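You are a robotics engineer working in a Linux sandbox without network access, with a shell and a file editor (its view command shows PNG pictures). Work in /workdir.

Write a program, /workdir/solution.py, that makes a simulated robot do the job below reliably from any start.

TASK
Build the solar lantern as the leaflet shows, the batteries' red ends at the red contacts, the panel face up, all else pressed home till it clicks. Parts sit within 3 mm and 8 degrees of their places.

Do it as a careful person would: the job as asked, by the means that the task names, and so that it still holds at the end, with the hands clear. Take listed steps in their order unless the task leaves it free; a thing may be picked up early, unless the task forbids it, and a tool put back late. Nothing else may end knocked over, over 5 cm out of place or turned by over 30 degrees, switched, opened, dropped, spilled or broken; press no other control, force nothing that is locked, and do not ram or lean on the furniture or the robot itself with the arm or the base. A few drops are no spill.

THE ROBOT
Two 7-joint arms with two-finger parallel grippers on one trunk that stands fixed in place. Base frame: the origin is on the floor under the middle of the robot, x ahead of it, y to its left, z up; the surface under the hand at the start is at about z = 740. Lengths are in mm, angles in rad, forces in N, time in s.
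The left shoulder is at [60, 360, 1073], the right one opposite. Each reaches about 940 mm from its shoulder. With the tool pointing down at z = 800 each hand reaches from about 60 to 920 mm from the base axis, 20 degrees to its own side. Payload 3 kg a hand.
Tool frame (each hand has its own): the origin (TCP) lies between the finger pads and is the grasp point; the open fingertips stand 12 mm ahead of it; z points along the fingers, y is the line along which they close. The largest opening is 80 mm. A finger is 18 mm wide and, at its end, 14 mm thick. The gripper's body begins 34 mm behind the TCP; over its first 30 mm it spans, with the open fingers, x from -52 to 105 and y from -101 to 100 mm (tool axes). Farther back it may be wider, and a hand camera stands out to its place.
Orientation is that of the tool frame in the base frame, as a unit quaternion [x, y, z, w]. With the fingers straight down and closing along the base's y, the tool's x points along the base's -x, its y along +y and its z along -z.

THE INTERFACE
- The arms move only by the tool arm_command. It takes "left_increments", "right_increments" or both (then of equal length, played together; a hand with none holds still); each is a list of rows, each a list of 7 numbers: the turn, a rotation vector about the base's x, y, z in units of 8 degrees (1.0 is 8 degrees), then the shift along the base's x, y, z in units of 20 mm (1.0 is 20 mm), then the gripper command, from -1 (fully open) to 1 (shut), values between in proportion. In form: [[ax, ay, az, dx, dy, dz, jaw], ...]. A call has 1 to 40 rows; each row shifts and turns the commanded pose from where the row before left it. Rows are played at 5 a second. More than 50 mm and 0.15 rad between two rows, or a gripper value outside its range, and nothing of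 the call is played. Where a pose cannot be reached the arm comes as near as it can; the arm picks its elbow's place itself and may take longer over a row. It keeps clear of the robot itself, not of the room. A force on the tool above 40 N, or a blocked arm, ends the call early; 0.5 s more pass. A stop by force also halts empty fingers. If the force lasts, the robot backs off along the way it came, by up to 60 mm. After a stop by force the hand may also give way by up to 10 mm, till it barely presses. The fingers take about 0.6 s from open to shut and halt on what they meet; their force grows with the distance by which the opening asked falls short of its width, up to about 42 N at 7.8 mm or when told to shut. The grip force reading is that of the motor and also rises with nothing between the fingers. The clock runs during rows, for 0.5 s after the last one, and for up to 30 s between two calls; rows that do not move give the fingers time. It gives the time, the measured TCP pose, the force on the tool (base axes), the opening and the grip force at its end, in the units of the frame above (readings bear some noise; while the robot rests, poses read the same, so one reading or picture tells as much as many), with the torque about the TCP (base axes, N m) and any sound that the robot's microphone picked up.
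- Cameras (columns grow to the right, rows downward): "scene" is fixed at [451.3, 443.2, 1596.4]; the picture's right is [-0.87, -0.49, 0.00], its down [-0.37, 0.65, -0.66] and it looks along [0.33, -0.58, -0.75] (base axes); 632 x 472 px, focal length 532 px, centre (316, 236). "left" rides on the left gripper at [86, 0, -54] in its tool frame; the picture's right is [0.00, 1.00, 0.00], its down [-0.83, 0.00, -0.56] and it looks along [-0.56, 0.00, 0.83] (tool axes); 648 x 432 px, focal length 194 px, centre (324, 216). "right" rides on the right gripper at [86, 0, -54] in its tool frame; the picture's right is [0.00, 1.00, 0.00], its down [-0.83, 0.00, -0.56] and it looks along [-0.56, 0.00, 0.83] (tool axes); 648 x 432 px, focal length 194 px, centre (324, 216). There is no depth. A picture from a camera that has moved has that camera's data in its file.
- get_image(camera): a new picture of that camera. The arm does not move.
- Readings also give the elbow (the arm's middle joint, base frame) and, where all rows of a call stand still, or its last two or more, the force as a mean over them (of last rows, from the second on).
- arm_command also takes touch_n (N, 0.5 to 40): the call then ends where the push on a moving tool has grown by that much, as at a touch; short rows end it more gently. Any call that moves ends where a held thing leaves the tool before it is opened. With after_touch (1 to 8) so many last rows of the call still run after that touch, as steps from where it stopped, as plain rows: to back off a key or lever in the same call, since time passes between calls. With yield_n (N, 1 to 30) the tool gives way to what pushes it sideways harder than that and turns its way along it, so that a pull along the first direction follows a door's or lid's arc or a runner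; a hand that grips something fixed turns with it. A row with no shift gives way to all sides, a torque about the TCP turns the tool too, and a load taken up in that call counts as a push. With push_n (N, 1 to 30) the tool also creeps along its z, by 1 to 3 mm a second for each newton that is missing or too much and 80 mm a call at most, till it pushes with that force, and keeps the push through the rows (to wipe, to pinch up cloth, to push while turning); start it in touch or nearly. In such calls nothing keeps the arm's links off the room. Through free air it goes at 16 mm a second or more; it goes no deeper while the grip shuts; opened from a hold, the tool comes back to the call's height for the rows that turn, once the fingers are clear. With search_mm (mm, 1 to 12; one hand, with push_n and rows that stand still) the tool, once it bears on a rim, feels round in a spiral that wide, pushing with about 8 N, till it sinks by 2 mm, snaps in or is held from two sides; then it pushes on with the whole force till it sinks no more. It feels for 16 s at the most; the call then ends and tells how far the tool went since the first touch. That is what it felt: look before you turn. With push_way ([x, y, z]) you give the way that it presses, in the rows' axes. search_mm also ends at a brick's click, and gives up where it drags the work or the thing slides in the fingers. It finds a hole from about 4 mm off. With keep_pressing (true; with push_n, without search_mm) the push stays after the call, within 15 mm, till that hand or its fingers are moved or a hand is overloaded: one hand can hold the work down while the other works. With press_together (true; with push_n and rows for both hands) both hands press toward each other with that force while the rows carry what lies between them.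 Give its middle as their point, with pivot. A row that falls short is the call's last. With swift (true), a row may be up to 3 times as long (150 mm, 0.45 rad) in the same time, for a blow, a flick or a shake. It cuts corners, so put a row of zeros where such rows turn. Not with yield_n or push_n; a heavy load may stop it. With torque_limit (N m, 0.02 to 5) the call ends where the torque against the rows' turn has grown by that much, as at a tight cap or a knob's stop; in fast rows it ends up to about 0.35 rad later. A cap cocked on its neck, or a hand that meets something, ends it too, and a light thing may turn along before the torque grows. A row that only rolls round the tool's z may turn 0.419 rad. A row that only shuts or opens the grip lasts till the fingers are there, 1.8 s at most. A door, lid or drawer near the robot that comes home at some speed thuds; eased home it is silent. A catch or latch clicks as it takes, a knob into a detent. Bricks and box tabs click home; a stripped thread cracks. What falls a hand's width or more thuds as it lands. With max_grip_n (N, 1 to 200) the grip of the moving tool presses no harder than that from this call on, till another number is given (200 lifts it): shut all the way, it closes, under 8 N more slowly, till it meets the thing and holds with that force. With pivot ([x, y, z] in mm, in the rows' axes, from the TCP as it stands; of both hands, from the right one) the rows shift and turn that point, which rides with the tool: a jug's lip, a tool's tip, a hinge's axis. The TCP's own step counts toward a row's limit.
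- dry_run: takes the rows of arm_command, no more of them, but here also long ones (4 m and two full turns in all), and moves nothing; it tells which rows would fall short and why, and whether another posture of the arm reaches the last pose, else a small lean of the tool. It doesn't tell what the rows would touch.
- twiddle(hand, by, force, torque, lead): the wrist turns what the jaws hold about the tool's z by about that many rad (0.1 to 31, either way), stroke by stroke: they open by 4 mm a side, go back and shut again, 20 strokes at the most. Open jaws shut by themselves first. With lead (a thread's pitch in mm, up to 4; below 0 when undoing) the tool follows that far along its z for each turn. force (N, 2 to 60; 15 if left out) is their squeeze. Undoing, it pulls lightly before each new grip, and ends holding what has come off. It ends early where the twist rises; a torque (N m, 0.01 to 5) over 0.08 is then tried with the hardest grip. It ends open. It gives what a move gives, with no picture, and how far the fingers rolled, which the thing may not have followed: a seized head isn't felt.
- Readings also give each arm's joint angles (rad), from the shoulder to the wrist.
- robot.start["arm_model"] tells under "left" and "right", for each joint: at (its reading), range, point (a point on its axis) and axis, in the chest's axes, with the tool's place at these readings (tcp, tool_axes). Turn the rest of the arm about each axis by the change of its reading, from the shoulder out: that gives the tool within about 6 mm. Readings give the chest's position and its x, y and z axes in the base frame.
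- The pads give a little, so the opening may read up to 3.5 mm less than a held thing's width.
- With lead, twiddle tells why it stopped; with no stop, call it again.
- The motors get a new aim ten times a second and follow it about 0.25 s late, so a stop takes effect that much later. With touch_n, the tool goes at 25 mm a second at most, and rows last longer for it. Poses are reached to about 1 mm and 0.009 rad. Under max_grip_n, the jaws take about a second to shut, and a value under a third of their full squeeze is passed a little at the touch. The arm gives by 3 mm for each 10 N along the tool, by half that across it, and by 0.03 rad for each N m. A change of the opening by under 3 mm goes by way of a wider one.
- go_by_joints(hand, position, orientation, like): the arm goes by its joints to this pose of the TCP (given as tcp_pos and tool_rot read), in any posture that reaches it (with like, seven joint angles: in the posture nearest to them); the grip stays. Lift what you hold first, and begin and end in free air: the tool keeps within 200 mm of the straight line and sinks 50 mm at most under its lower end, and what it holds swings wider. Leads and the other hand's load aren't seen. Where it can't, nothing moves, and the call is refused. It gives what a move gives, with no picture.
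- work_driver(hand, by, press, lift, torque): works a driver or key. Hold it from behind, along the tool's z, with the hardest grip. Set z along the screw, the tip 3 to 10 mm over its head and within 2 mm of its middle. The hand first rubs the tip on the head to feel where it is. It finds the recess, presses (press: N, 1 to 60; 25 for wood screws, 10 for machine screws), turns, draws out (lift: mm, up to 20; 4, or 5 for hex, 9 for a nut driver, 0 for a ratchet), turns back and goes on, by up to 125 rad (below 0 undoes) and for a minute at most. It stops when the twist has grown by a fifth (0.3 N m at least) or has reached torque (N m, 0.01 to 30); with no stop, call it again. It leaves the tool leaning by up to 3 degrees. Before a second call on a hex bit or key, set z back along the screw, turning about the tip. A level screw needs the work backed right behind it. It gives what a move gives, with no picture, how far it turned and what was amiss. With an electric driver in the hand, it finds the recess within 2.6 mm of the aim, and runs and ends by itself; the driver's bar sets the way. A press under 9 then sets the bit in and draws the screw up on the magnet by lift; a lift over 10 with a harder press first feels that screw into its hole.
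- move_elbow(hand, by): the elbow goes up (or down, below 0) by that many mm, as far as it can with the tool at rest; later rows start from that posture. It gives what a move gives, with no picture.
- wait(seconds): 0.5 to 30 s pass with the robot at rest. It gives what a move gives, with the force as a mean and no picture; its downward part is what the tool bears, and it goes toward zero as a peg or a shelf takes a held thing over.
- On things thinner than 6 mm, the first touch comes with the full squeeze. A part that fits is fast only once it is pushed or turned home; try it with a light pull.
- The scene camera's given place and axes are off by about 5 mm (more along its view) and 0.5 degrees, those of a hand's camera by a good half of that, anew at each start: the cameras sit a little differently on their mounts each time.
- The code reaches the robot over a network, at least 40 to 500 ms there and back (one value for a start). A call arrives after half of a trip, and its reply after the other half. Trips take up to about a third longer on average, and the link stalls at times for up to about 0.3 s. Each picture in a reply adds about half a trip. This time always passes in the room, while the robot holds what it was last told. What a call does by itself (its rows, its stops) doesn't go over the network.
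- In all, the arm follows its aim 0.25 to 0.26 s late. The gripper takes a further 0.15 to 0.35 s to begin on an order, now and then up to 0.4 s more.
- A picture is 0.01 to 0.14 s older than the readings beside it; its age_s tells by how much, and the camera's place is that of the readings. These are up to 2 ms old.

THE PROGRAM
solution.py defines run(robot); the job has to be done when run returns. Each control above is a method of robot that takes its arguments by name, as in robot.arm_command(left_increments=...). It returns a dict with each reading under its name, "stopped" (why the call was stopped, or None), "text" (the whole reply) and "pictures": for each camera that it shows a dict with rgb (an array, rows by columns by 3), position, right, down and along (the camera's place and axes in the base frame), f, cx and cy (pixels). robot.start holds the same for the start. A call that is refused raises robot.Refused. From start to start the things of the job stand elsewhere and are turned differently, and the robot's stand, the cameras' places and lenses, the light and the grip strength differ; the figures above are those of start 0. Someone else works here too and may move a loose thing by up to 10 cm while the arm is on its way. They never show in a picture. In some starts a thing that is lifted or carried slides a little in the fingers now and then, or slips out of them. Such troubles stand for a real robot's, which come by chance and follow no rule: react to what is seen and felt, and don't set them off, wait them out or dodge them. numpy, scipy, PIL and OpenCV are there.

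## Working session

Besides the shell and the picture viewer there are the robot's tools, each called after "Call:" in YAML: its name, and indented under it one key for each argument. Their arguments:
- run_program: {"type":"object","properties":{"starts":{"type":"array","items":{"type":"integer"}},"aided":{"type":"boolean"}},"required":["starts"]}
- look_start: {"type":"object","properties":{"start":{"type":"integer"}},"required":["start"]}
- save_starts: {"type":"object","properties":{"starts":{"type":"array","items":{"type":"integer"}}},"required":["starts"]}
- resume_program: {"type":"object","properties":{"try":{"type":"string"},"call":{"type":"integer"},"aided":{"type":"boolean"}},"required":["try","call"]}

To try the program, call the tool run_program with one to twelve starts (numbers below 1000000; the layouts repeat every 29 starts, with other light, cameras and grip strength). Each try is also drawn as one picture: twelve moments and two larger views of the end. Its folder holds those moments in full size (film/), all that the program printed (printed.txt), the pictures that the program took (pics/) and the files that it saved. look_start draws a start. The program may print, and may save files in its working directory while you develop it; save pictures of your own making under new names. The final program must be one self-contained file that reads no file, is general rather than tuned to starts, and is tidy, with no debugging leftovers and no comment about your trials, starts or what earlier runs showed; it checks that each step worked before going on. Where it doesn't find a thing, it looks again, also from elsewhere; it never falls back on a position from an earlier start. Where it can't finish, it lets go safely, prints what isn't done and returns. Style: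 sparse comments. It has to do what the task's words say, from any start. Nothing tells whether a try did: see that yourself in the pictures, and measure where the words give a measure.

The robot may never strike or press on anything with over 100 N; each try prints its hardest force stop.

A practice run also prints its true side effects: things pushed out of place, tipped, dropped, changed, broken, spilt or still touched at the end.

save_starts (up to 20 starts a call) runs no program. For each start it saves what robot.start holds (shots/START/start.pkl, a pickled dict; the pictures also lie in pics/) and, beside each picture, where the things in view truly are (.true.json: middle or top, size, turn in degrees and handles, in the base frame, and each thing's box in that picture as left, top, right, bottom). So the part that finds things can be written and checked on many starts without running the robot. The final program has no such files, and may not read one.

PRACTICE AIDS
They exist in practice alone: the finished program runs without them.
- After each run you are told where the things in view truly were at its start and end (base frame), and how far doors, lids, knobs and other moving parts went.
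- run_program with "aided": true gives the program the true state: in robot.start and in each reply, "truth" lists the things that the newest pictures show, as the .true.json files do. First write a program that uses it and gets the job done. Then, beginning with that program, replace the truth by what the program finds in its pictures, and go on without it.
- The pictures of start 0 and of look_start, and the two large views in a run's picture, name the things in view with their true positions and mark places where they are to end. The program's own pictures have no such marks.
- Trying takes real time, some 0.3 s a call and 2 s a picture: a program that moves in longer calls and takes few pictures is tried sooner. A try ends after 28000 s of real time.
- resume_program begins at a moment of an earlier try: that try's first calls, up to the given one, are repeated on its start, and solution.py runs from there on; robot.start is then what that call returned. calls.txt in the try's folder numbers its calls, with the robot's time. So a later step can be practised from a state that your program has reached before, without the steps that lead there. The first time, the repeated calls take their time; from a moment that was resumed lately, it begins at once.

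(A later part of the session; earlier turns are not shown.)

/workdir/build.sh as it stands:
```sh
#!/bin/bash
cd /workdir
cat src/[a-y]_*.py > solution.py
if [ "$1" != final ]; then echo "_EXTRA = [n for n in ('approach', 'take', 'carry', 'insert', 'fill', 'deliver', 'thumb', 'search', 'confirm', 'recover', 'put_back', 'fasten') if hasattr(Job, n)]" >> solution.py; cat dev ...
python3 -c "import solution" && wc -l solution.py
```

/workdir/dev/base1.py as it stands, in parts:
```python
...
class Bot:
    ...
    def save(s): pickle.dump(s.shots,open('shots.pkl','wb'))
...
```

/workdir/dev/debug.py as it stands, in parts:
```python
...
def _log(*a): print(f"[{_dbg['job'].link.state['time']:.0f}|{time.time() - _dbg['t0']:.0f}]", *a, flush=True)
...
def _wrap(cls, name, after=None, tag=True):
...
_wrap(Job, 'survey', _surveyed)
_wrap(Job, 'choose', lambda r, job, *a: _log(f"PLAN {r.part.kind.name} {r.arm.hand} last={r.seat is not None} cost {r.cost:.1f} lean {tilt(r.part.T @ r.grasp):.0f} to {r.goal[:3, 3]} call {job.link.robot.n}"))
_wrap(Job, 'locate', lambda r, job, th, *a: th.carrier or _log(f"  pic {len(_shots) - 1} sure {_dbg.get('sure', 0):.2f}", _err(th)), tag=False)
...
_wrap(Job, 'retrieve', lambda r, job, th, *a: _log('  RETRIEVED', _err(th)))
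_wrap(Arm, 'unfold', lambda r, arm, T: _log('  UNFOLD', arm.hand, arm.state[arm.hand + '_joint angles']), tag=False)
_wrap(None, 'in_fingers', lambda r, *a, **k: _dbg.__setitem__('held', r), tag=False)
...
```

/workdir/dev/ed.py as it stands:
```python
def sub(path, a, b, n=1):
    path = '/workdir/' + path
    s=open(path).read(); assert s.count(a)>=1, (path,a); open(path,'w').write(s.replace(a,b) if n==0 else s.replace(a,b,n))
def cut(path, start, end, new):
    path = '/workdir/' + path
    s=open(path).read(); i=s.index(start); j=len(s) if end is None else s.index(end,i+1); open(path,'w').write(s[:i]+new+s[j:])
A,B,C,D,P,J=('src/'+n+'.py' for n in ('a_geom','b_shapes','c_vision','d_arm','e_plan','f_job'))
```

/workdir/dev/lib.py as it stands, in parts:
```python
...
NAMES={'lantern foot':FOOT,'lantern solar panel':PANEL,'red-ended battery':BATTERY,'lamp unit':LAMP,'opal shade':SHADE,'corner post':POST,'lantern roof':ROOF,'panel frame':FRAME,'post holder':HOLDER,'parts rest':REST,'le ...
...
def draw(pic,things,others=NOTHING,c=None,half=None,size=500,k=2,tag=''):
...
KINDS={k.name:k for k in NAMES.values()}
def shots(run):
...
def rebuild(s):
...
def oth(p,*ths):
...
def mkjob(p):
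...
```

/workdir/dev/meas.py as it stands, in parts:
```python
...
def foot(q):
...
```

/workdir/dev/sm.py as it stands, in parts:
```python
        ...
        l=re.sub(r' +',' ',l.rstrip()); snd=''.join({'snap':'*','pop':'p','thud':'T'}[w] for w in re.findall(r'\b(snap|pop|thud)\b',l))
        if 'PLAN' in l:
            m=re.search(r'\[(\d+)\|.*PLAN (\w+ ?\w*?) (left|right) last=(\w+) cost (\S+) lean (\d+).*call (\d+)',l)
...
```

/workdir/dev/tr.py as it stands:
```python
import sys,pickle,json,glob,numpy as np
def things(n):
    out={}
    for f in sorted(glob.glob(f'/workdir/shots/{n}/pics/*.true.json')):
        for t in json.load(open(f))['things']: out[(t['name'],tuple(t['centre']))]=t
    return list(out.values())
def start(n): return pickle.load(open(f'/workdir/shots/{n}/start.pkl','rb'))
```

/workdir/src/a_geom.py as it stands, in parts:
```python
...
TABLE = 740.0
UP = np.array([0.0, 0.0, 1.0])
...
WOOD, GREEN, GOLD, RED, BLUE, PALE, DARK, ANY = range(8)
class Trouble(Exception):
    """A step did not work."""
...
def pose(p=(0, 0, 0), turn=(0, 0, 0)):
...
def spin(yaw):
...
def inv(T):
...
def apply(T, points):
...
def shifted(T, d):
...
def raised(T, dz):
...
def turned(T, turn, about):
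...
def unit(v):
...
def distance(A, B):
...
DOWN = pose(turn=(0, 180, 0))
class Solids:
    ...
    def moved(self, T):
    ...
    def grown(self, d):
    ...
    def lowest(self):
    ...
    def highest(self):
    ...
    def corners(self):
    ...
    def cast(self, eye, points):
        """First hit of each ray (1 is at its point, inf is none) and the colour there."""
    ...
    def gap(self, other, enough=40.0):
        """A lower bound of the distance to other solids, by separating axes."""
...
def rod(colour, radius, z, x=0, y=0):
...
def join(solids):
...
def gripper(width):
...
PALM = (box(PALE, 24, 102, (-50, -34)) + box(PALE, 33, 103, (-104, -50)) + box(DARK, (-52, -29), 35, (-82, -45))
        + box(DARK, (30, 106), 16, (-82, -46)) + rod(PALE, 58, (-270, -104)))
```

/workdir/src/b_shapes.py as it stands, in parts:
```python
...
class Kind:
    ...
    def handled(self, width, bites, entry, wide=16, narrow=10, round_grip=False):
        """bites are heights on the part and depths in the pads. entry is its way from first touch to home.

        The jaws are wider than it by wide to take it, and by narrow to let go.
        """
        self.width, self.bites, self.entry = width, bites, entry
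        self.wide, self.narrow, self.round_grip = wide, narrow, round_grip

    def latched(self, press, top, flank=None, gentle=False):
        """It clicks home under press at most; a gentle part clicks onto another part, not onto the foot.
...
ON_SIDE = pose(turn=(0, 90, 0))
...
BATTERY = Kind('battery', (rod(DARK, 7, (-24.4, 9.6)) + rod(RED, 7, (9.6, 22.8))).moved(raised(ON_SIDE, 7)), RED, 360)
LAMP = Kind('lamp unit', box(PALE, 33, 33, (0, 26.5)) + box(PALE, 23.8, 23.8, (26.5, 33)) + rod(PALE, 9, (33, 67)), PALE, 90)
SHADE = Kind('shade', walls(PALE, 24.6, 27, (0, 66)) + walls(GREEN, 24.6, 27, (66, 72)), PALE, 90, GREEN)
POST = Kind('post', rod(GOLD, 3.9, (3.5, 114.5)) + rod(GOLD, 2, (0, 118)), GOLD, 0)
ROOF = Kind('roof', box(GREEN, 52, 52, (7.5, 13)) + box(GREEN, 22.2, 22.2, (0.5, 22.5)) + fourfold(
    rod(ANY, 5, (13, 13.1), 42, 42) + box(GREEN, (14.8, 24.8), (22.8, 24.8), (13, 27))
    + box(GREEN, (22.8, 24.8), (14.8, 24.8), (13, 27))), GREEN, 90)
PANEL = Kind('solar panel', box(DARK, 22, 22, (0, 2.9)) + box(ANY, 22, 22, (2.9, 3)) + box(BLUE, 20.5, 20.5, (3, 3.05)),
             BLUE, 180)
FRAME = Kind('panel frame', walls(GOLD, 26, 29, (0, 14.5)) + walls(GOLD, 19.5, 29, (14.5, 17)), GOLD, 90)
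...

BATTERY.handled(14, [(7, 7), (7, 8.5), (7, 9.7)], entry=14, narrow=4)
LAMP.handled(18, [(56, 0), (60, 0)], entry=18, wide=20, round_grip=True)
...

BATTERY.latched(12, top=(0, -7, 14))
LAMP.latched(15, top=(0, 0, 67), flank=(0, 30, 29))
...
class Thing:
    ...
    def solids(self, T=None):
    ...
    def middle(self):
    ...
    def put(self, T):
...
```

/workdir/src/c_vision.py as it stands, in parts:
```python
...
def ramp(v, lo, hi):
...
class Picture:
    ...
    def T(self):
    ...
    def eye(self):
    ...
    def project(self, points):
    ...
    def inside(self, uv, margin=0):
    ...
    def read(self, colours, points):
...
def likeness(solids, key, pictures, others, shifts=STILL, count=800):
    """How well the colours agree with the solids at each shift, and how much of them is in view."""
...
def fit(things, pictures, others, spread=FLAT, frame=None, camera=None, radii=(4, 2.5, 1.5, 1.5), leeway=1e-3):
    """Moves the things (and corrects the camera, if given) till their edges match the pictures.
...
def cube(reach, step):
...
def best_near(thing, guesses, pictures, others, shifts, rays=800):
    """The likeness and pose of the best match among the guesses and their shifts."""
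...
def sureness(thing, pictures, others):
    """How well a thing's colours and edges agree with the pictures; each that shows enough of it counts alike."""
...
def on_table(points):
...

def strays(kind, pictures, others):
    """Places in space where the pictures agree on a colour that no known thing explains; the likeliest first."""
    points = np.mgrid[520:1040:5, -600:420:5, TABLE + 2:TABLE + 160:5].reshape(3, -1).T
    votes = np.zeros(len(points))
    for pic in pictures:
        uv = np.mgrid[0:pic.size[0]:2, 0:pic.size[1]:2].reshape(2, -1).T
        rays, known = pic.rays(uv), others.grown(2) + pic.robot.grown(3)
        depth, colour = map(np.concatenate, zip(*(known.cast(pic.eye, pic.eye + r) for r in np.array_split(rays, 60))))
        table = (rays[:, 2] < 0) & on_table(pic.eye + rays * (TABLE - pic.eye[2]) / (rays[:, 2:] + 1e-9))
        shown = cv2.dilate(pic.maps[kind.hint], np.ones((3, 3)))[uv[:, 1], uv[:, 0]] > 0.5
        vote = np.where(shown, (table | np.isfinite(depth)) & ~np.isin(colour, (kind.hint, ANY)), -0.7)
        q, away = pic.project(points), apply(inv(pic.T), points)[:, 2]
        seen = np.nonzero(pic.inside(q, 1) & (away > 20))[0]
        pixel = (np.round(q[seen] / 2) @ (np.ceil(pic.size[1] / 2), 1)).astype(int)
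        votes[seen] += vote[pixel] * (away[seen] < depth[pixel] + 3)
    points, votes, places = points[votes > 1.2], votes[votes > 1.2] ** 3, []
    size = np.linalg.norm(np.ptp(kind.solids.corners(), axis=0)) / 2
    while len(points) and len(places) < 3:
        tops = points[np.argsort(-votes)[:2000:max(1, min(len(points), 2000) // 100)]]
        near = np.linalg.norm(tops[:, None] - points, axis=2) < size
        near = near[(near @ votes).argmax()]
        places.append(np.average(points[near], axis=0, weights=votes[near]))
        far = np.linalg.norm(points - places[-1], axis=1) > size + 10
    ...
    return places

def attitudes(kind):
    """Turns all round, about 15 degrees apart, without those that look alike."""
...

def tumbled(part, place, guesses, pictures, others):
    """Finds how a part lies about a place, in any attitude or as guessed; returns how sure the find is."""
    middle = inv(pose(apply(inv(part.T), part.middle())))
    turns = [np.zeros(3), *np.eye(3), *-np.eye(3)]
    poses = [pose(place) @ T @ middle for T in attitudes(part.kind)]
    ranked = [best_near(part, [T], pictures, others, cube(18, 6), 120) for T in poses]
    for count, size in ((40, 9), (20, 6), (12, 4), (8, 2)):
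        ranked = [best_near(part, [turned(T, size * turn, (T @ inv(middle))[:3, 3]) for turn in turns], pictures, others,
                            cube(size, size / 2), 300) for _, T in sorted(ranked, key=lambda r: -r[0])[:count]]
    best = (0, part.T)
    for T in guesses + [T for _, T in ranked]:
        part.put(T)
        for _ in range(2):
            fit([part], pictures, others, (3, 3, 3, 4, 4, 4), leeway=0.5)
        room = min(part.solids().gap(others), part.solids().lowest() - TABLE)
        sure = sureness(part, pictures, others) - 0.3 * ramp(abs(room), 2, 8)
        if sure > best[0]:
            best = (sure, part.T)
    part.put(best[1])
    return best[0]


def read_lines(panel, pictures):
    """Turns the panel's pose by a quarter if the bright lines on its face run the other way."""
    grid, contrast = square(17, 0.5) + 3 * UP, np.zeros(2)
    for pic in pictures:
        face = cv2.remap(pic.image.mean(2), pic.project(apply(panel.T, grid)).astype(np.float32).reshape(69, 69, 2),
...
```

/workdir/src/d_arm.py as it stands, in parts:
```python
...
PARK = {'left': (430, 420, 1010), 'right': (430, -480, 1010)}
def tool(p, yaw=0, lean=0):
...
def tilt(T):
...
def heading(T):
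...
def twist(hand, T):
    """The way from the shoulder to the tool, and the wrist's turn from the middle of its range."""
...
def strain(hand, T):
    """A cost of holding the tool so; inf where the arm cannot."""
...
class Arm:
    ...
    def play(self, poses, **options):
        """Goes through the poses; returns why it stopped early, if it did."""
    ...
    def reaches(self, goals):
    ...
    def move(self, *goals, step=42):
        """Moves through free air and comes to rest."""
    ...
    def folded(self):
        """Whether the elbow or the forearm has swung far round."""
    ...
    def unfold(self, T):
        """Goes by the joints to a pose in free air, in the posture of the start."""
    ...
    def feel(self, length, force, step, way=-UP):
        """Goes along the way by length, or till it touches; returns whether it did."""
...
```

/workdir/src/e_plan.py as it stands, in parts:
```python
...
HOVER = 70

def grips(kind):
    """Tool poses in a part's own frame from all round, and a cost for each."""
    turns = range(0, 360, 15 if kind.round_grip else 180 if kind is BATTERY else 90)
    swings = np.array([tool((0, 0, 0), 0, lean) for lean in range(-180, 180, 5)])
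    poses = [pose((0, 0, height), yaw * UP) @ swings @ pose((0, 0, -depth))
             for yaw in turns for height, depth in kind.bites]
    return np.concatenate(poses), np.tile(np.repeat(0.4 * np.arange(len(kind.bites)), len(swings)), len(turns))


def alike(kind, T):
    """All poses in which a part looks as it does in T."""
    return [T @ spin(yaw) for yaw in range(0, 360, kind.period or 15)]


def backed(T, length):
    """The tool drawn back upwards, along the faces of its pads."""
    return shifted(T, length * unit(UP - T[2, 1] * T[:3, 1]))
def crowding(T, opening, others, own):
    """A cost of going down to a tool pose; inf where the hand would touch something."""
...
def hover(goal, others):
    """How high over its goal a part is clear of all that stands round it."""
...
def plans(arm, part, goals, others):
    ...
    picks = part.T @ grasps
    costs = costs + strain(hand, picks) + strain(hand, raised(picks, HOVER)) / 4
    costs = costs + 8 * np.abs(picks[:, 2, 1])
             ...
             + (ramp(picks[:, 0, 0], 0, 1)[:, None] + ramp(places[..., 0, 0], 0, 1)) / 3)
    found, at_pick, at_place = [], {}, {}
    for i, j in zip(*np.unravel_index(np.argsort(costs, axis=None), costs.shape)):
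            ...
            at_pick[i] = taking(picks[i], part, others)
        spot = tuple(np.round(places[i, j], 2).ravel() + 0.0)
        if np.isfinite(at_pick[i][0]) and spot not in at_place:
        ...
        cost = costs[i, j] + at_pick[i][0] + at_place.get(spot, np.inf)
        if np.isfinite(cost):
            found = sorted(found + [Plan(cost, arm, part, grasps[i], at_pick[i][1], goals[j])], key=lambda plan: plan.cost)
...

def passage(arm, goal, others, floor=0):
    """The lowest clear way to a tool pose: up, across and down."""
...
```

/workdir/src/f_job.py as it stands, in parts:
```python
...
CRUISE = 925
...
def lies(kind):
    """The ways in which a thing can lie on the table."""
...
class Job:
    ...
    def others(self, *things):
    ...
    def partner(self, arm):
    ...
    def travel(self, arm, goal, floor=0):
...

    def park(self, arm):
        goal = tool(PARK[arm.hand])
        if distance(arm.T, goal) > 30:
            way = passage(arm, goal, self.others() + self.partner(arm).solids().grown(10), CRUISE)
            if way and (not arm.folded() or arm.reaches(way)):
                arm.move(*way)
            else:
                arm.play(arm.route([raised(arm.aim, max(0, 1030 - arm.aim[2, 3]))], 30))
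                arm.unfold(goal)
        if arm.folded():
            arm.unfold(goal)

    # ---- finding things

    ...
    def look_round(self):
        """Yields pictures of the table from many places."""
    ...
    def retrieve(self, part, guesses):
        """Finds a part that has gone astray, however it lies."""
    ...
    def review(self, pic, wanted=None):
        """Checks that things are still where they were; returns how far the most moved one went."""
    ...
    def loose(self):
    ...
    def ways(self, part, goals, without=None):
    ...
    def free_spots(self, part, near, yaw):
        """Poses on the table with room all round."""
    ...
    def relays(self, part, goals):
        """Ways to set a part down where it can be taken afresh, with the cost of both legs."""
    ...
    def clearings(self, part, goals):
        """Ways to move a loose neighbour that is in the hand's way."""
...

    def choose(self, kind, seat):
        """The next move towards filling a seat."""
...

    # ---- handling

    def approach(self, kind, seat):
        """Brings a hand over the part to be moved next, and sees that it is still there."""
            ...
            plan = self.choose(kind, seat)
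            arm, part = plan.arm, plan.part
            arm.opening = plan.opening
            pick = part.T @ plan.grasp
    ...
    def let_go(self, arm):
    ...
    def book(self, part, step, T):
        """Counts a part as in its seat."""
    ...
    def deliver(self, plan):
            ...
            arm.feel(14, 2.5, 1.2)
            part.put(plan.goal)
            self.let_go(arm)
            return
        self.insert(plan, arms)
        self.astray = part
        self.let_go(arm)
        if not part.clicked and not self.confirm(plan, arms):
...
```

```bash
cd /workdir && export OMP_NUM_THREADS=1 && cat > /tmp/e.py <<'E'
exec(open('/workdir/dev/ed.py').read())
cut(C,"def strays(kind, pictures, others):","    points, votes, places = points[votes > 1.2]",'''def strays(kind, pictures, others):
    """Places in space where the pictures agree on a part's colours, unexplained by known things; the likeliest first."""
    points = np.mgrid[520:1040:5, -600:420:5, TABLE + 2:TABLE + 160:5].reshape(3, -1).T
    votes, colours = np.zeros(len(points)), np.setdiff1d(kind.solids.colour, ANY)
    for pic in pictures:
        uv = np.mgrid[0:pic.size[0]:2, 0:pic.size[1]:2].reshape(2, -1).T
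        rays, known = pic.rays(uv), others.grown(1) + pic.robot.grown(3)
        depth, colour = map(np.concatenate, zip(*(known.cast(pic.eye, pic.eye + r) for r in np.array_split(rays, 60))))
        table = (rays[:, 2] < 0) & on_table(pic.eye + rays * (TABLE - pic.eye[2]) / (rays[:, 2:] + 1e-9))
        vote = np.full(len(uv), -0.7)
        for c in colours:
            shown = cv2.dilate(pic.maps[c], np.ones((3, 3)))[uv[:, 1], uv[:, 0]] > 0.5
            expected = np.isin(colour, (c, ANY)) | ~table & np.isinf(depth)
            expected = cv2.dilate(expected.reshape((pic.size + 1) // 2).astype(np.uint8), np.ones((3, 3))).ravel()
            vote[shown] = np.maximum(vote, (1 - expected) * (1 if c == kind.hint else 0.7))[shown]
        q, away = pic.project(points), apply(inv(pic.T), points)[:, 2]
        seen = np.nonzero(pic.inside(q, 1) & (away > 20))[0]
        pixel = (np.round(q[seen] / 2) @ ((pic.size[1] + 1) // 2, 1)).astype(int)
        votes[seen] += vote[pixel] * (away[seen] < depth[pixel] + 3)
''')
sub(C,"        sure = sureness(part, pictures, others) - 0.3 * ramp(abs(room), 2, 8)","        sure = sureness(part, pictures, others) - 0.3 * ramp(room, 2, 8) - 0.6 * ramp(-room, 2, 8)")
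E
cp src/c_vision.py /tmp/c_old.py; python3 /tmp/e.py; cat > /tmp/t6.py <<'E'
exec(open('/workdir/dev/lib.py').read())
import re
old={}; exec(open('/workdir/src/a_geom.py').read(),old); old.update({k:v for k,v in globals().items() if k!='old'}); exec(open('/tmp/c_old.py').read(),old)
for d in sorted(glob.glob('/workdir/runs/029*')):
    run=d.split('/')[-1]; S=shots(run); L=open(d+'/printed.txt').read(); seen=set()
    for m in re.finditer(r'tumbled (\S+) pic (\d+) from \[(.*?)\] (.*?) at',L):
        i=int(m[2]); kind=KINDS[m[4]]
        if i in seen: continue
        seen.add(i); idx=[j for j in range(i-3,i+1) if 'retrieve' in S[j]['tag'] and S[j]['cam']==S[i]['cam']]
        P=[rebuild(S[j]) for j in idx]; p=P[-1]
        cand=[t for t in p.things if t.kind is kind and not t.carrier]
        known=[t.middle() for t in p.things if t.kind is kind and t.carrier]
        tr=[np.array(t['centre']) for q in P for t in q.truth if NAMES.get(t['name']) is kind and all(np.linalg.norm(k-t['centre'])>6 for k in known)]
        part=cand[0]; others=oth(p,part)
        f=lambda pl:[int(min(np.linalg.norm(x-t) for t in tr)) if tr else -1 for x in pl]
        print(run,kind.name,idx,m[1],'old',f(old['strays'](kind,P,others)),'new',f(strays(kind,P,others)))
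E
python3 /tmp/t6.py
```

```text
029_start16 battery [12, 13, 14, 15] 0.92 old [16, 237] new [7, 195, 185]
029_start16 lamp unit [39, 40, 41, 42] 0.86 old [9, 96, 254] new [9, 393, 251]
029_start16 shade [56, 57, 58, 59] 0.42 old [269, 29, 289] new [297, 11, 362]
029_start16 shade [60, 61, 62, 63] 0.86 old [261, 32, 90] new [7, 264, 201]
029_start16 post [75, 76, 77, 78] 0.85 old [4, 166, 292] new [5, 166]
029_start19 battery [12, 13, 14, 15] 0.47 old [15, 188] new [11, 169, 165]
029_start19 battery [16, 17, 18, 19] 0.61 old [20, 83, 183] new [21, 253, 32]
029_start19 battery [26, 27, 28, 29] 0.45 old [16, 186, 50] new [12, 172, 164]
029_start19 battery [30, 31, 32, 33] 0.59 old [23, 192, 27] new [21, 47, 166]
029_start19 battery [34, 35, 36, 37] 0.46 old [17] new [11, 167, 171]
029_start19 battery [54, 55, 56, 57] 0.59 old [16, 66] new [10, 179, 133]
029_start19 battery [64, 65, 66, 67] 0.45 old [16, 64] new [9, 181, 172]
029_start19 battery [68, 69, 70, 71] 0.42 old [17] new [8, 174, 179]
029_start19 battery [72, 73, 74, 75] 0.91 old [16] new [9, 170, 180]
029_start20 battery [12, 13, 14, 15] 0.91 old [18, 250] new [18, 177, 182]
029_start20 lamp unit [41, 42, 43, 44] 0.91 old [17, 310, 203] new [17, 319, 140]
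029_start21 battery [16, 17, 18, 19] 0.90 old [17] new [6, 108, 251]
029_start21 lamp unit [40, 41, 42, 43] 0.89 old [11, 82, 137] new [11, 77, 137]
029_start21 shade [57, 58, 59, 60] 0.88 old [25, 182, 68] new [6, 63, 72]
029_start21 post [76, 77, 78, 79] 0.75 old [22, 170] new [21]
029_start21 roof [114, 115, 116, 117] 0.63 old [9, 102, 107] new [9, 112, 124]
029_start21 roof [118, 119, 120, 121] 0.65 old [39, 238, 109] new [39, 249, 130]
029_start21 solar panel [129, 130, 131, 132] 0.72 old [8, 411] new [9, 60, 56]
029_start22 battery [16, 17, 18, 19] 0.91 old [15, 220] new [5, 32, 254]
029_start22 lamp unit [50, 51, 52, 53] 0.90 old [18, 240, 364] new [18, 268, 381]
029_start23 battery [16, 17, 18, 19] 0.93 old [18, 32] new [9, 274, 286]
029_start23 lamp unit [45, 46, 47, 48] 0.81 old [9, 398, 495] new [9, 419, 328]
029_start23 shade [62, 63, 64, 65] 0.83 old [26, 136, 438] new [6, 441, 541]
029_start23 post [80, 81, 82, 83] 0.84 old [6, 221, 299] new [220, 7, 179]
```

```bash
cd /workdir && export OMP_NUM_THREADS=1 && cat > /tmp/t7.py <<'E'
exec(open('/workdir/dev/lib.py').read())
S=shots('029_start19'); ims=[]
for idx in ([12,13,14,15],[26,27,28,29],[64,65,66,67]):
    P=[rebuild(S[j]) for j in idx]; p=P[-1]; part=[t for t in p.things if t.kind is BATTERY and not t.carrier][0]; others=oth(p,part)
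    tr=[t for t in p.truth if 'batt' in t['name'] and abs(t['centre'][1]+58)<10][0]
    place=strays(BATTERY,P,others)[0]; t0=time.time()
    s=tumbled(part,place,[],P,others); print(idx,'found',round(s,2),part.middle(),part.T[:3,0],round(time.time()-t0,1),tr['centre'],tr['yaw'])
    ims+=[draw(q,[part],others,np.array(tr['centre']),50,300) for q in P]
    part.T=pose(tr['centre'],(0,0,tr['yaw']))@pose(turn=(0,-14,0))@pose((0,0,-7)); fit([part],P,others,(3,3,3,4,4,4),leeway=.5)
    print('  true',sureness(part,P,others),likeness(part.solids(),RED,P,others),part.solids().gap(others))
from PIL import Image
Image.fromarray(np.vstack([np.hstack(ims[i:i+4]) for i in range(0,12,4)])).save('/tmp/a.png')
E
python3 /tmp/t7.py
```

```text
[12, 13, 14, 15] found 0.12 [770.4  -84.99 768.47] [0.41 0.46 0.79] 7.4 [772.0, -64.0, 771.0] -75.0
  true 0.8673912222741046 (array([0.87]), np.float64(1.0)) 0.44848873022079694
[26, 27, 28, 29] found 0.11 [770.96 -85.05 768.73] [0.39 0.48 0.79] 7.1 [772.0, -64.0, 771.0] -75.0
  true 0.8645550362458121 (array([0.87]), np.float64(1.0)) 0.4684461693801296
[64, 65, 66, 67] found 0.89 [772.04 -58.14 769.96] [ 0.07 -0.95  0.3 ] 7.4 [772.0, -54.0, 768.0] -86.0
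  true 0.8954634918510186 (array([0.89]), np.float64(1.0)) -0.13112096880936264
```

View /tmp/a.png

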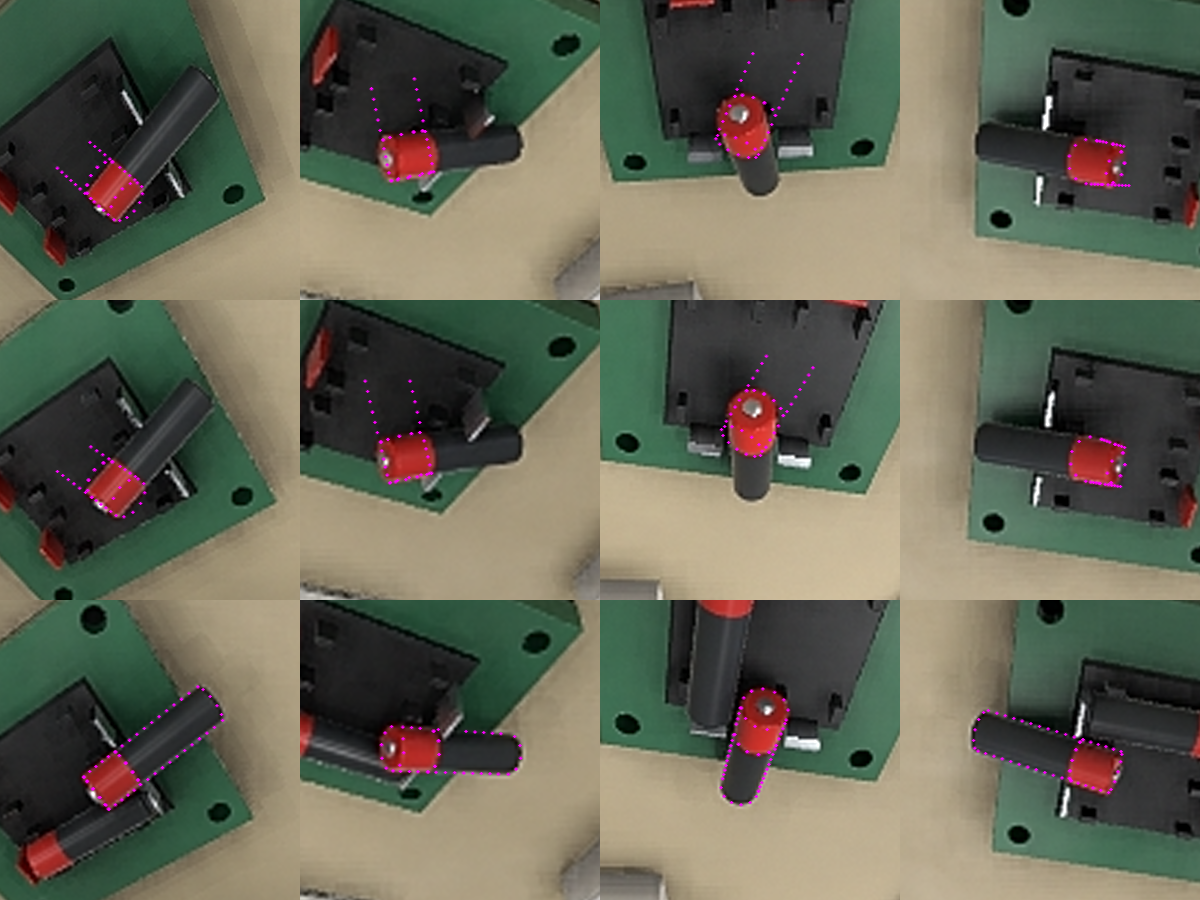

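```bash
cd /workdir && export OMP_NUM_THREADS=1 && cat > /tmp/e.py <<'E'
exec(open('/workdir/dev/ed.py').read())
cut(C,"def tumbled(part, place, guesses, pictures, others):","def read_lines",'''def tumbled(part, place, guesses, pictures, others):
    """Finds how a part lies about a place, in any attitude or as guessed; returns how sure the find is."""
    def room(T):
        return min(part.solids(T).gap(others, 10), part.solids(T).lowest() - TABLE)

    middle = inv(pose(apply(inv(part.T), part.middle())))
    turns = [np.zeros(3), *np.eye(3), *-np.eye(3)]
    poses = [pose(place) @ T @ middle for T in attitudes(part.kind)]
    ranked = [best_near(part, [T], pictures, others, cube(18, 6), 120) for T in poses]
    for count, size in ((40, 9), (20, 6), (12, 4), (8, 2)):
        ranked.sort(key=lambda r: 0.4 * ramp(-room(r[1]), size / 2, size / 2 + 12) - r[0])
        ranked = [best_near(part, [turned(T, size * turn, (T @ inv(middle))[:3, 3]) for turn in turns], pictures, others,
                            cube(size, size / 2), 300) for _, T in ranked[:count]]
    best = (0, part.T)
    for T in guesses + [T for _, T in ranked]:
        part.put(T)
        for _ in range(2):
            fit([part], pictures, others, (3, 3, 3, 4, 4, 4), leeway=0.5)
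        sure = sureness(part, pictures, others) - 0.3 * ramp(room(part.T), 2, 8) - 0.6 * ramp(-room(part.T), 2, 8)
        if sure > best[0]:
            best = (sure, part.T)
    part.put(best[1])
    return best[0]


''')
E
python3 /tmp/e.py; python3 /tmp/t7.py; cat > /tmp/t8.py <<'E'
exec(open('/workdir/dev/lib.py').read())
def test(run,idx,kind,place=None):
    S=shots(run); P=[rebuild(S[j]) for j in idx]; p=P[-1]
    part=[t for t in p.things if t.kind is kind and not t.carrier][0]; others=oth(p,part)
    tr=[(t['centre'],t['yaw'],t['tilt']) for q in P[-1:] for t in q.truth if NAMES.get(t['name']) is kind]
    ims=[]
    for place in strays(kind,P,others)[:2]:
        t0=time.time(); s=tumbled(part,place,[],P,others); print(run,place,round(s,2),part.middle(),part.T[:3,2],round(time.time()-t0),'s',tr)
        ims+=[draw(q,[part],others,place,70,300) for q in P]
    return ims
ims=test('029_start21',[76,77,78,79],POST)[:4]+test('029_start21',[114,115,116,117],ROOF)[:4]+test('029_start21',[129,130,131,132],PANEL)[:4]+test('029_start16',[56,57,58,59],SHADE)[4:]
from PIL import Image
Image.fromarray(np.vstack([np.hstack(ims[i:i+4]) for i in range(0,len(ims),4)])).save('/tmp/a.png')
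E
python3 /tmp/t8.py
```

```text
[12, 13, 14, 15] found 0.88 [772.7  -68.61 773.12] [ 0.24 -0.9   0.36] 7.2 [772.0, -64.0, 771.0] -75.0
  true 0.8673912222741046 (array([0.87]), np.float64(1.0)) 0.44848873022079694
[26, 27, 28, 29] found 0.88 [772.67 -68.59 773.36] [ 0.24 -0.9   0.37] 7.1 [772.0, -64.0, 771.0] -75.0
  true 0.8645550362458121 (array([0.87]), np.float64(1.0)) 0.4684461693801296
[64, 65, 66, 67] found 0.9 [772.05 -58.14 769.99] [ 0.07 -0.95  0.3 ] 7.2 [772.0, -54.0, 768.0] -86.0
  true 0.8954634918510186 (array([0.89]), np.float64(1.0)) -0.13112096880936264
029_start21 [ 798.45 -378.23  833.77] 0.41 [ 808.81 -358.8   817.65] [-0.31 -0.35  0.89] 6 s [([824.0, -258.0, 804.0], -95.0, 0), ([820.0, -298.0, 804.0], -95.0, 0), ([817.0, -338.0, 804.0], -95.0, 0), ([803.0, -378.0, 813.0], -80.0, 12)]
029_start21 [717.   -90.43 853.04] 0.44 [715.7  -88.12 865.69] [-0.    0.01  1.  ] 19 s [([716.0, -88.0, 862.0], -84.0, 0)]
029_start21 [744.56 -36.22 765.83] 0 [715.7  -88.12 865.69] [-0.    0.01  1.  ] 16 s [([716.0, -88.0, 862.0], -84.0, 0)]
029_start21 [695.1  -12.93 754.8 ] 0.7 [695.32 -12.74 746.57] [-0.   -0.12  0.99] 16 s [([696.0, -13.0, 745.0], -79.0, 8)]
029_start21 [690.91  46.2  755.22] 0.37 [693.87  55.24 748.28] [-0.02 -0.14 -0.99] 14 s [([696.0, -13.0, 745.0], -79.0, 8)]
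029_start16 [ 973.44 -202.99  763.36] 0.33 [ 998.05 -222.67  773.43] [ 0.75  0.64 -0.16] 20 s [([774.0, 17.0, 776.0], -96.0, 0)]
029_start16 [780.02  19.35 785.57] 0.82 [773.21  17.36 791.01] [0.01 0.01 1.  ] 9 s [([774.0, 17.0, 776.0], -96.0, 0)]
```

View /tmp/a.png

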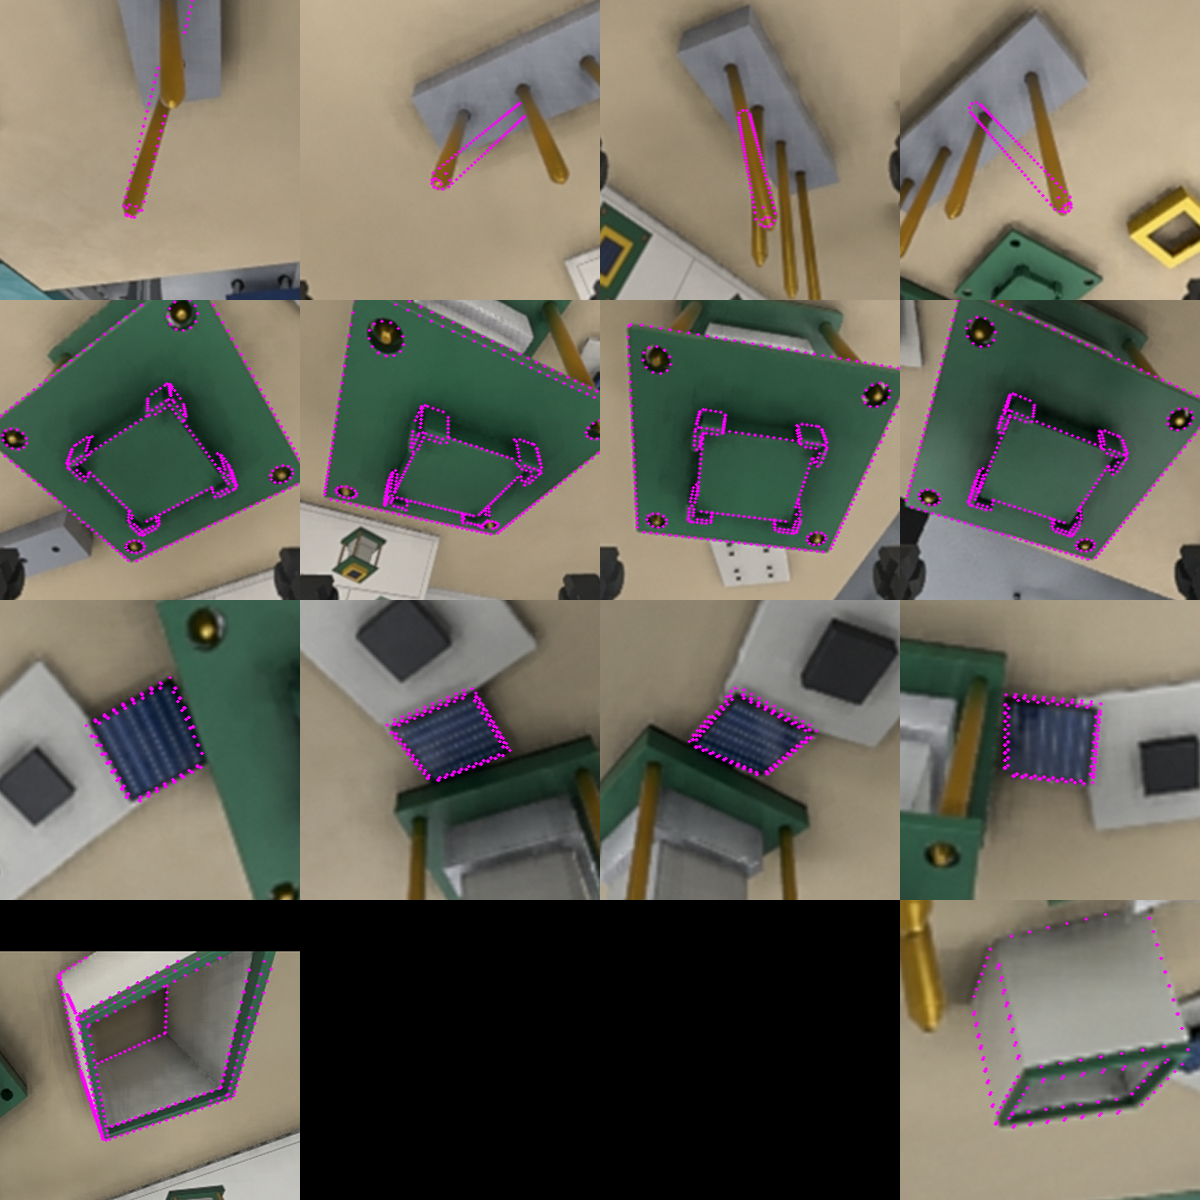

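```bash
cd /workdir && export OMP_NUM_THREADS=1 && cat > /tmp/e.py <<'E'
exec(open('/workdir/dev/ed.py').read())
sub(C,'''        return min(part.solids(T).gap(others, 10), part.solids(T).lowest() - TABLE)
''','''        gap = min(part.solids(T).gap(others, 10), part.solids(T).lowest() - TABLE)
        nested = T[2, 2] > 0.9 and any(distance(T, guess) < 20 for guess in guesses)
        return max(gap, 0) if nested else gap
''')
sub(B,'''        """bites are heights on the part and depths in the pads. entry is its way from first touch to home.

        The jaws are wider than it by wide to take it, and by narrow to let go.
        """
        self.width, self.bites, self.entry = width, bites, entry
''','''        """bites are heights on the part, depths in the pads and shifts along x; the best first.

        entry is its way from first touch to home. The jaws are wider than it by wide to take it, by narrow to let go.
        """
        self.width, self.bites, self.entry = width, [(*bite, 0)[:3] for bite in bites], entry
''')
cut(B,"BATTERY.handled(","BATTERY.latched(",'''BATTERY.handled(14, [(7, 7), (7, 8.5), (7, 9.7), (7, 7, 13), (7, 7, -13)], entry=14, narrow=4)
LAMP.handled(18, [(56, 0), (60, 0)], entry=18, wide=20, round_grip=True)
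SHADE.handled(54, [(58, 0), (63, 0), (12, 0)], entry=8)
POST.handled(8, [(98, 0), (104, 0), (104, 4), (98, 8.9), (108, 8.9), (78, 8.9), (59, 8.9)], entry=12, wide=14, narrow=8,
             round_grip=True)
ROOF.handled(44, [(19, 7), (19, 8.5), (3.5, 9)], entry=9)
PANEL.handled(44, [(1.5, 9.8), (1.5, 11.3)], entry=5, narrow=8)
FRAME.handled(58, [(11, 5), (11, 8), (6, 5)], entry=15, wide=14)

''')
cut(P,"def grips(kind):","def alike(",'''def grips(kind):
    """Tool poses in a part's own frame from all round, and a cost for each."""
    turns = range(0, 360, 15 if kind.round_grip else 180 if kind is BATTERY else 90)
    swings = np.array([tool((0, 0, 0), 0, lean) for lean in range(-180, 180, 5)])
    poses = [pose((x, 0, height), yaw * UP) @ swings @ pose((0, 0, -depth)) for yaw in turns for height, depth, x in kind.bites]
    costs = [0.4 * i + abs(bite[2]) for i, bite in enumerate(kind.bites)]
    return np.concatenate(poses), np.tile(np.repeat(costs, len(swings)), len(turns))


def burden(hand, T):
    """The strain of a tool pose and of one well over it; inf where the hand would meet the table."""
    low = (T[..., 2, :3] @ PALM[:4].corners().T).min(-1) + T[..., 2, 3]
    return np.where(low > TABLE + 8, strain(hand, T) + strain(hand, raised(T, HOVER)) / 4, np.inf)


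''')
cut(P,"    costs = costs + strain(hand, picks) + strain(hand, raised(picks, HOVER)) / 4","    found, at_pick, at_place",'''    costs = costs + burden(hand, picks) + 8 * np.abs(picks[:, 2, 1])
    keep = np.isfinite(costs) & (np.abs(picks[:, 2, 1]) < 0.75) & (picks[:, 2, 3] > TABLE + 5)
    grasps, picks, costs = grasps[keep], picks[keep], costs[keep]
    places = goals[None] @ grasps[:, None]
    costs = (costs[:, None] + burden(hand, places) + strain(hand, raised(places, hover(goals[0], others))) / 100
             + np.abs(twist(hand, places)[1] - twist(hand, picks)[1][:, None]) / 300
             + (ramp(picks[:, 0, 0], 0, 1)[:, None] + ramp(places[..., 0, 0], 0, 1)) / 3)
''')
cut(P,"        spot = tuple(np.round(places[i, j], 2)","        if np.isfinite(cost):",'''        if np.isinf(at_pick[i][0]):
            continue
        spot = tuple(np.round(places[i, j], 2).ravel() + 0.0)
        if spot not in at_place:
            opening = kind.width + (2 if kind is BATTERY else kind.narrow + 2)
            at_place[spot] = crowding(places[i, j], opening, others, part.solids(goals[j]))
        cost = costs[i, j] + at_pick[i][0] + at_place[spot]
''')
sub(P,"def passage(",'''def rakings(arms, part, others):
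    """Yields arms, poses and pulls that draw a part into the open with the shut fingertips, behind it or on top of it."""
    solids, hand, rated = part.solids(), gripper(0), []
    for yaw, length in itertools.product(range(0, 360, 15), (35, 70)):
        pull = length * spin(yaw)[:3, 0]
        gaps = [solids.moved(pose(k * pull)).gap(others, 80) for k in (0, 0.2, 0.5, 1)]
        end = part.middle() + pull
        if min(gaps) > min(gaps[0], 2) - 2 and end[0] > 575:
            rated.append((abs(end[0] - 680) / 5 - gaps[-1], len(rated), pull))
    spots = apply(part.T, [(0, 0, z) for z in (59, 25, 93)]) if part.kind is POST else [part.middle()]
    floor = max(TABLE, solids.lowest()) + 1
    turns = [tool((0, 0, 0), yaw, lean) for yaw in range(0, 360, 15) for lean in (0, 15, -15, 30, -30)]
    for behind, (_, _, pull), spot in itertools.product((True, False), sorted(rated)[:8], spots):
        for back in (20, 30, 42, 56, 72) if behind else (0,):
            tip = np.r_[(spot - back * unit(pull))[:2], floor]
            if not behind or rod(DARK, 16, (0, 40)).moved(pose(tip)).gap(solids) > 0:
                break
        poses = [shifted(T, tip + (floor - hand[:4].moved(T).lowest() - tip[2]) * UP - (12 * T[:3, 2]) * (1, 1, 0)) for T in turns]
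        options = [(strain(arm.hand, T) + strain(arm.hand, shifted(T, pull)), arm, T) for arm in arms for T in poses]
        for cost, arm, T in sorted(options, key=lambda option: option[0]):
            path = [T, shifted(T, pull / 2), shifted(T, pull), raised(T, 30), raised(T, HOVER)]
            if np.isfinite(cost) and all(hand[:4].moved(G).gap(others, 2) > 1 and PALM.moved(G).gap(others + solids, 7) > 6
                                         for G in path):
                yield arm, T, pull
                break


def passage(''')
cut(J,"    def park(self, arm):","    # ---- finding things",'''    def park(self, arm):
        goal = tool(PARK[arm.hand])
        try:
            if distance(arm.T, goal) > 30 and not arm.folded():
                self.travel(arm, goal, CRUISE)
        except Trouble as trouble:
            print(f'{trouble}; going by the joints')
        if distance(arm.T, goal) > 30 or arm.folded():
            arm.play(arm.route([raised(arm.aim, max(0, 1030 - arm.aim[2, 3]))], 30))
            arm.unfold(goal)

''')
cut(J,"    def choose(self, kind, seat):","    # ---- handling",'''    def rescues(self, part):
        """Ways to bring a part that is of no use as it lies into the open, as upright as a hand can turn it."""
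        spots, rolls = self.free_spots(part, (650, part.T[1, 3]), 0), range(0, 360, 15 if part.kind is POST else 90)
        for lean, drop in ((0, 0), (25, 0), (45, 0), (45, 25), (65, 0), (65, 25), (90, 0)):
            if not spots or lean and (part.kind in (POST, BATTERY) or lean > tilt(part.T @ DOWN) - 30):
                break
            place = part.solids(spots[0]).T[:, :3, 3].mean(0)
            goals = [spin(yaw) @ pose(turn=(0, lean, 0)) @ lies(part.kind)[0] @ spin(roll)
                     for yaw in range(0, 360, 30) for roll in rolls]
            goals = [shifted(T, place - part.solids(T).T[:, :3, 3].mean(0)) for T in goals]
            found = self.ways(part, [raised(T, TABLE + drop - part.solids(T).lowest()) for T in goals])
            if found:
                return found
        return []

    def reachable(self, options):
        """The cheapest of the plans that the robot itself says it can reach."""
        for plan in sorted(options, key=lambda plan: plan.cost)[:12]:
            arm, pick, place = plan.arm, plan.origin @ plan.grasp, plan.goal @ plan.grasp
            way = [backed(pick, HOVER), pick, raised(place, HOVER), place]
            self.park(self.partner(arm))
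            if arm.folded() or not arm.reaches(way):
                self.park(arm)
                if not arm.reaches(way):
                    continue
            plan.part.T = plan.origin
            return plan
        return None

    def choose(self, parts, seat):
        """The next move towards filling a seat with one of the parts, if there is one."""
        goals = alike(parts[0].kind, self.foot.T @ seat)
        options = [plan for part in parts for plan in self.ways(part, goals)]
        for plan in options:
            plan.seat = inv(self.foot.T) @ plan.goal
        plan = self.reachable([plan for plan in options if plan.cost < 12 or plan.part.kind is POST])
        if not plan:
            plan = self.reachable(options + [plan for part in parts
                                             for plan in self.relays(part, goals) + self.clearings(part, goals)])
        return plan or self.reachable([plan for part in parts if not part.carrier for plan in self.rescues(part)])

''')
cut(J,"    def approach(self, kind, seat):","            arm, part = plan.arm, plan.part\n            arm.opening = plan.opening",'''    def rake(self, part):
        """Draws a part that no hand can take into the open, and finds it there; returns whether it could."""
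        for arm, T, pull in itertools.islice(rakings(self.arms, part, self.others(part)), 8):
            height = part.solids().highest() - TABLE + 10
            self.park(self.partner(arm))
            arm.opening = 0
            route = passage(arm, raised(T, max(height, HOVER)), self.others() + self.partner(arm).solids())
            if route and arm.reaches(route + [T, shifted(T, pull)]):
                arm.move(*route, raised(T, height))
                arm.feel(height + 5, 2, 1.2)
                arm.play(arm.route([shifted(arm.aim, pull)], 2.5, ease=False), push_n=2.5, push_way=[0, 0, -1])
                arm.move(raised(arm.aim, HOVER), step=12)
                self.retrieve(part, [shifted(part.T, pull), part.T])
                return True
        return False

    def approach(self, kind, seat):
        """Brings a hand over the part to be moved next, and sees that it is still there."""
        for _ in range(10):
            parts, lantern = [t for t in self.loose() if t.kind is kind], self.foot.solids()
            parts = [t for t in parts if not t.carrier and t.solids().gap(lantern) < 4] or parts
            plan = self.choose(parts, seat)
            if not plan:
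                if any(self.rake(t) for t in parts if not t.carrier):
                    continue
                for pic in self.look_round():
                    self.review(pic)
                raise Trouble(f'no way to bring the {kind.name} to its place')
''')
sub(J,'''            part.put(plan.goal)
            self.let_go(arm)
            return
''','''            part.put(plan.goal)
            self.let_go(arm)
            if part.kind is not POST and tilt(plan.goal @ DOWN) > 5:
                self.retrieve(part, [])
            return
''')
sub('dev/debug.py','''lambda r, job, *a: _log(f"PLAN''','''lambda r, job, *a: _log('NOPLAN') if r is None else _log(f"PLAN''')
sub('dev/debug.py','''lean {tilt(r.part.T @ r.grasp):.0f} to''','''lean {tilt(r.part.T @ r.grasp):.0f} then {tilt(r.goal @ r.grasp):.0f} tilted {tilt(r.goal @ DOWN):.0f} to''')
sub('build.sh',"'thumb', ","'thumb', 'rake', ")
sub('dev/debug.py',"_wrap(Arm, 'unfold'","_wrap(Job, 'rake', lambda r, job, th: _log('  RAKED', r))\n_wrap(Arm, 'unfold'")
sub('dev/sm.py',"        if 'PLAN' in l:","        if 'NOPLAN' in l or 'RAKED' in l or 'DEVDROP' in l: out.append(' '+' '.join(l.split()[1:3]).replace('DEVDROP','DD'))\n        elif 'PLAN' in l:")
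sub('dev/sm.py',"lean (\\d+).*call","lean (\\d+ then \\d+ tilted \\d+).*call")
sub('dev/sm.py',"{m[6]}°","{m[6].replace(' then ','>').replace(' tilted 0','').replace(' tilted ',' t')}°")
E
python3 /tmp/e.py; cat > /tmp/t9.py <<'E'
exec(open('/workdir/dev/lib.py').read())
def state(run):
    p=rebuild(shots(run)[-1]); job=mkjob(p)
    if p.held:
        st=min(job.steps,key=lambda s:distance(job.foot.T@s[1],p.held.T)); job.book(p.held,st,job.foot.T@st[1])
    return p,job
def show(job,part,seat):
    t0=time.time(); pl=job.choose([part],seat)
    if pl: print('   plan',pl.arm.hand,'last',pl.seat is not None,round(pl.cost,1),'lean',round(tilt(pl.origin@pl.grasp)),round(tilt(pl.goal@pl.grasp)),'tilted',round(tilt(pl.goal@DOWN)),pl.goal[:3,3],'low',round(part.solids(pl.goal).lowest()),round(time.time()-t0),'s')
    else:
        t1=time.time(); R=list(itertools.islice(rakings(job.arms,part,job.others(part)),2)); print('   none',round(t1-t0),'s; rakes',[(a.hand,T[:3,3],round(heading(T)),round(tilt(T)),pull) for a,T,pull in R],round(time.time()-t1),'s')
    return pl
if __name__=='__main__':
  for run,kind,T in (('029_start16',POST,None),('029_start23',POST,None),('029_start19',BATTERY,pose((771.6,-53.7,768.6),(0,0,-86.4))@pose(turn=(0,-17.7,0))@pose((0,0,-7))),
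     ('029_start20',LAMP,0),('029_start22',LAMP,0),('029_start21',PANEL,pose((696,-13,743.5),(0,0,-79))@pose(turn=(0,8,0)))):
    p,job=state(run); part=[t for t in job.loose() if t.kind is kind][0]
    if kind is LAMP:
        P=[rebuild(s) for s in shots(run)[-4:]]; tumbled(part,strays(kind,P,job.others(part))[0],[],P,job.others(part))
    elif T is not None: part.T=T
    print(run,kind.name,part.middle(),part.T[:3,2]); show(job,part,job.steps[0][1])
    if kind is POST:
        for c,y in (((750,-230),0),((800,20),60),((640,-100),120)):
            part.T=pose((*c,743.9),(0,0,y))@ON_SIDE@pose((0,0,-59)); print(' ',c,y); show(job,part,job.steps[0][1])
E
python3 /tmp/t9.py
```

```text
029_start16 post [ 829.   -133.59  743.9 ] [0.66 0.75 0.  ]
   none 3 s; rakes [] 2 s
  (750, -230) 0
   none 6 s; rakes [] 2 s
  (800, 20) 60
   none 12 s; rakes [('left', array([796.81, -14.31, 755.89]), -75, 30, array([18.12, 67.61,  0.  ])), ('left', array([781.  ,  -6.91, 755.89]), -90, 30, array([35.  , 60.62,  0.  ]))] 0 s
  (640, -100) 120
   plan left last True 33.7 lean 0 90 tilted 0 [694.04 -71.9  744.02] low 744 1 s
029_start23 post [900.52 -95.84 743.9 ] [ 0.06  1.   -0.  ]
   none 2 s; rakes [] 2 s
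  (750, -230) 0
   plan right last True 33.6 lean 0 90 tilted 0 [701.01 -94.66 744.02] low 744 0 s
  (800, 20) 60
   none 9 s; rakes [('left', array([823.21,  26.26, 755.89]), -75, 30, array([-18.12,  67.61,   0.  ])), ('left', array([830.45,  29.26, 755.89]), -75, 30, array([-35.  ,  60.62,   0.  ]))] 1 s
  (640, -100) 120
   plan left last True 34.7 lean 0 90 tilted 0 [701.01 -94.66 744.02] low 744 1 s
029_start19 battery [771.86 -57.88 769.94] [-0.02  0.3   0.95]
   plan right last True 20.7 lean 3 15 tilted 0 [759.51 -89.6  760.01] low 760 2 s
029_start20 lamp unit [750.26  70.72 766.58] [-0.25  0.83 -0.49]
   none 1 s; rakes [] 1 s
029_start22 lamp unit [779.51  55.38 766.94] [ 0.25  0.83 -0.49]
   none 1 s; rakes [] 1 s
029_start21 solar panel [696.07 -13.34 745.95] [ 0.03 -0.14  0.99]
   none 1 s; rakes [] 1 s
```

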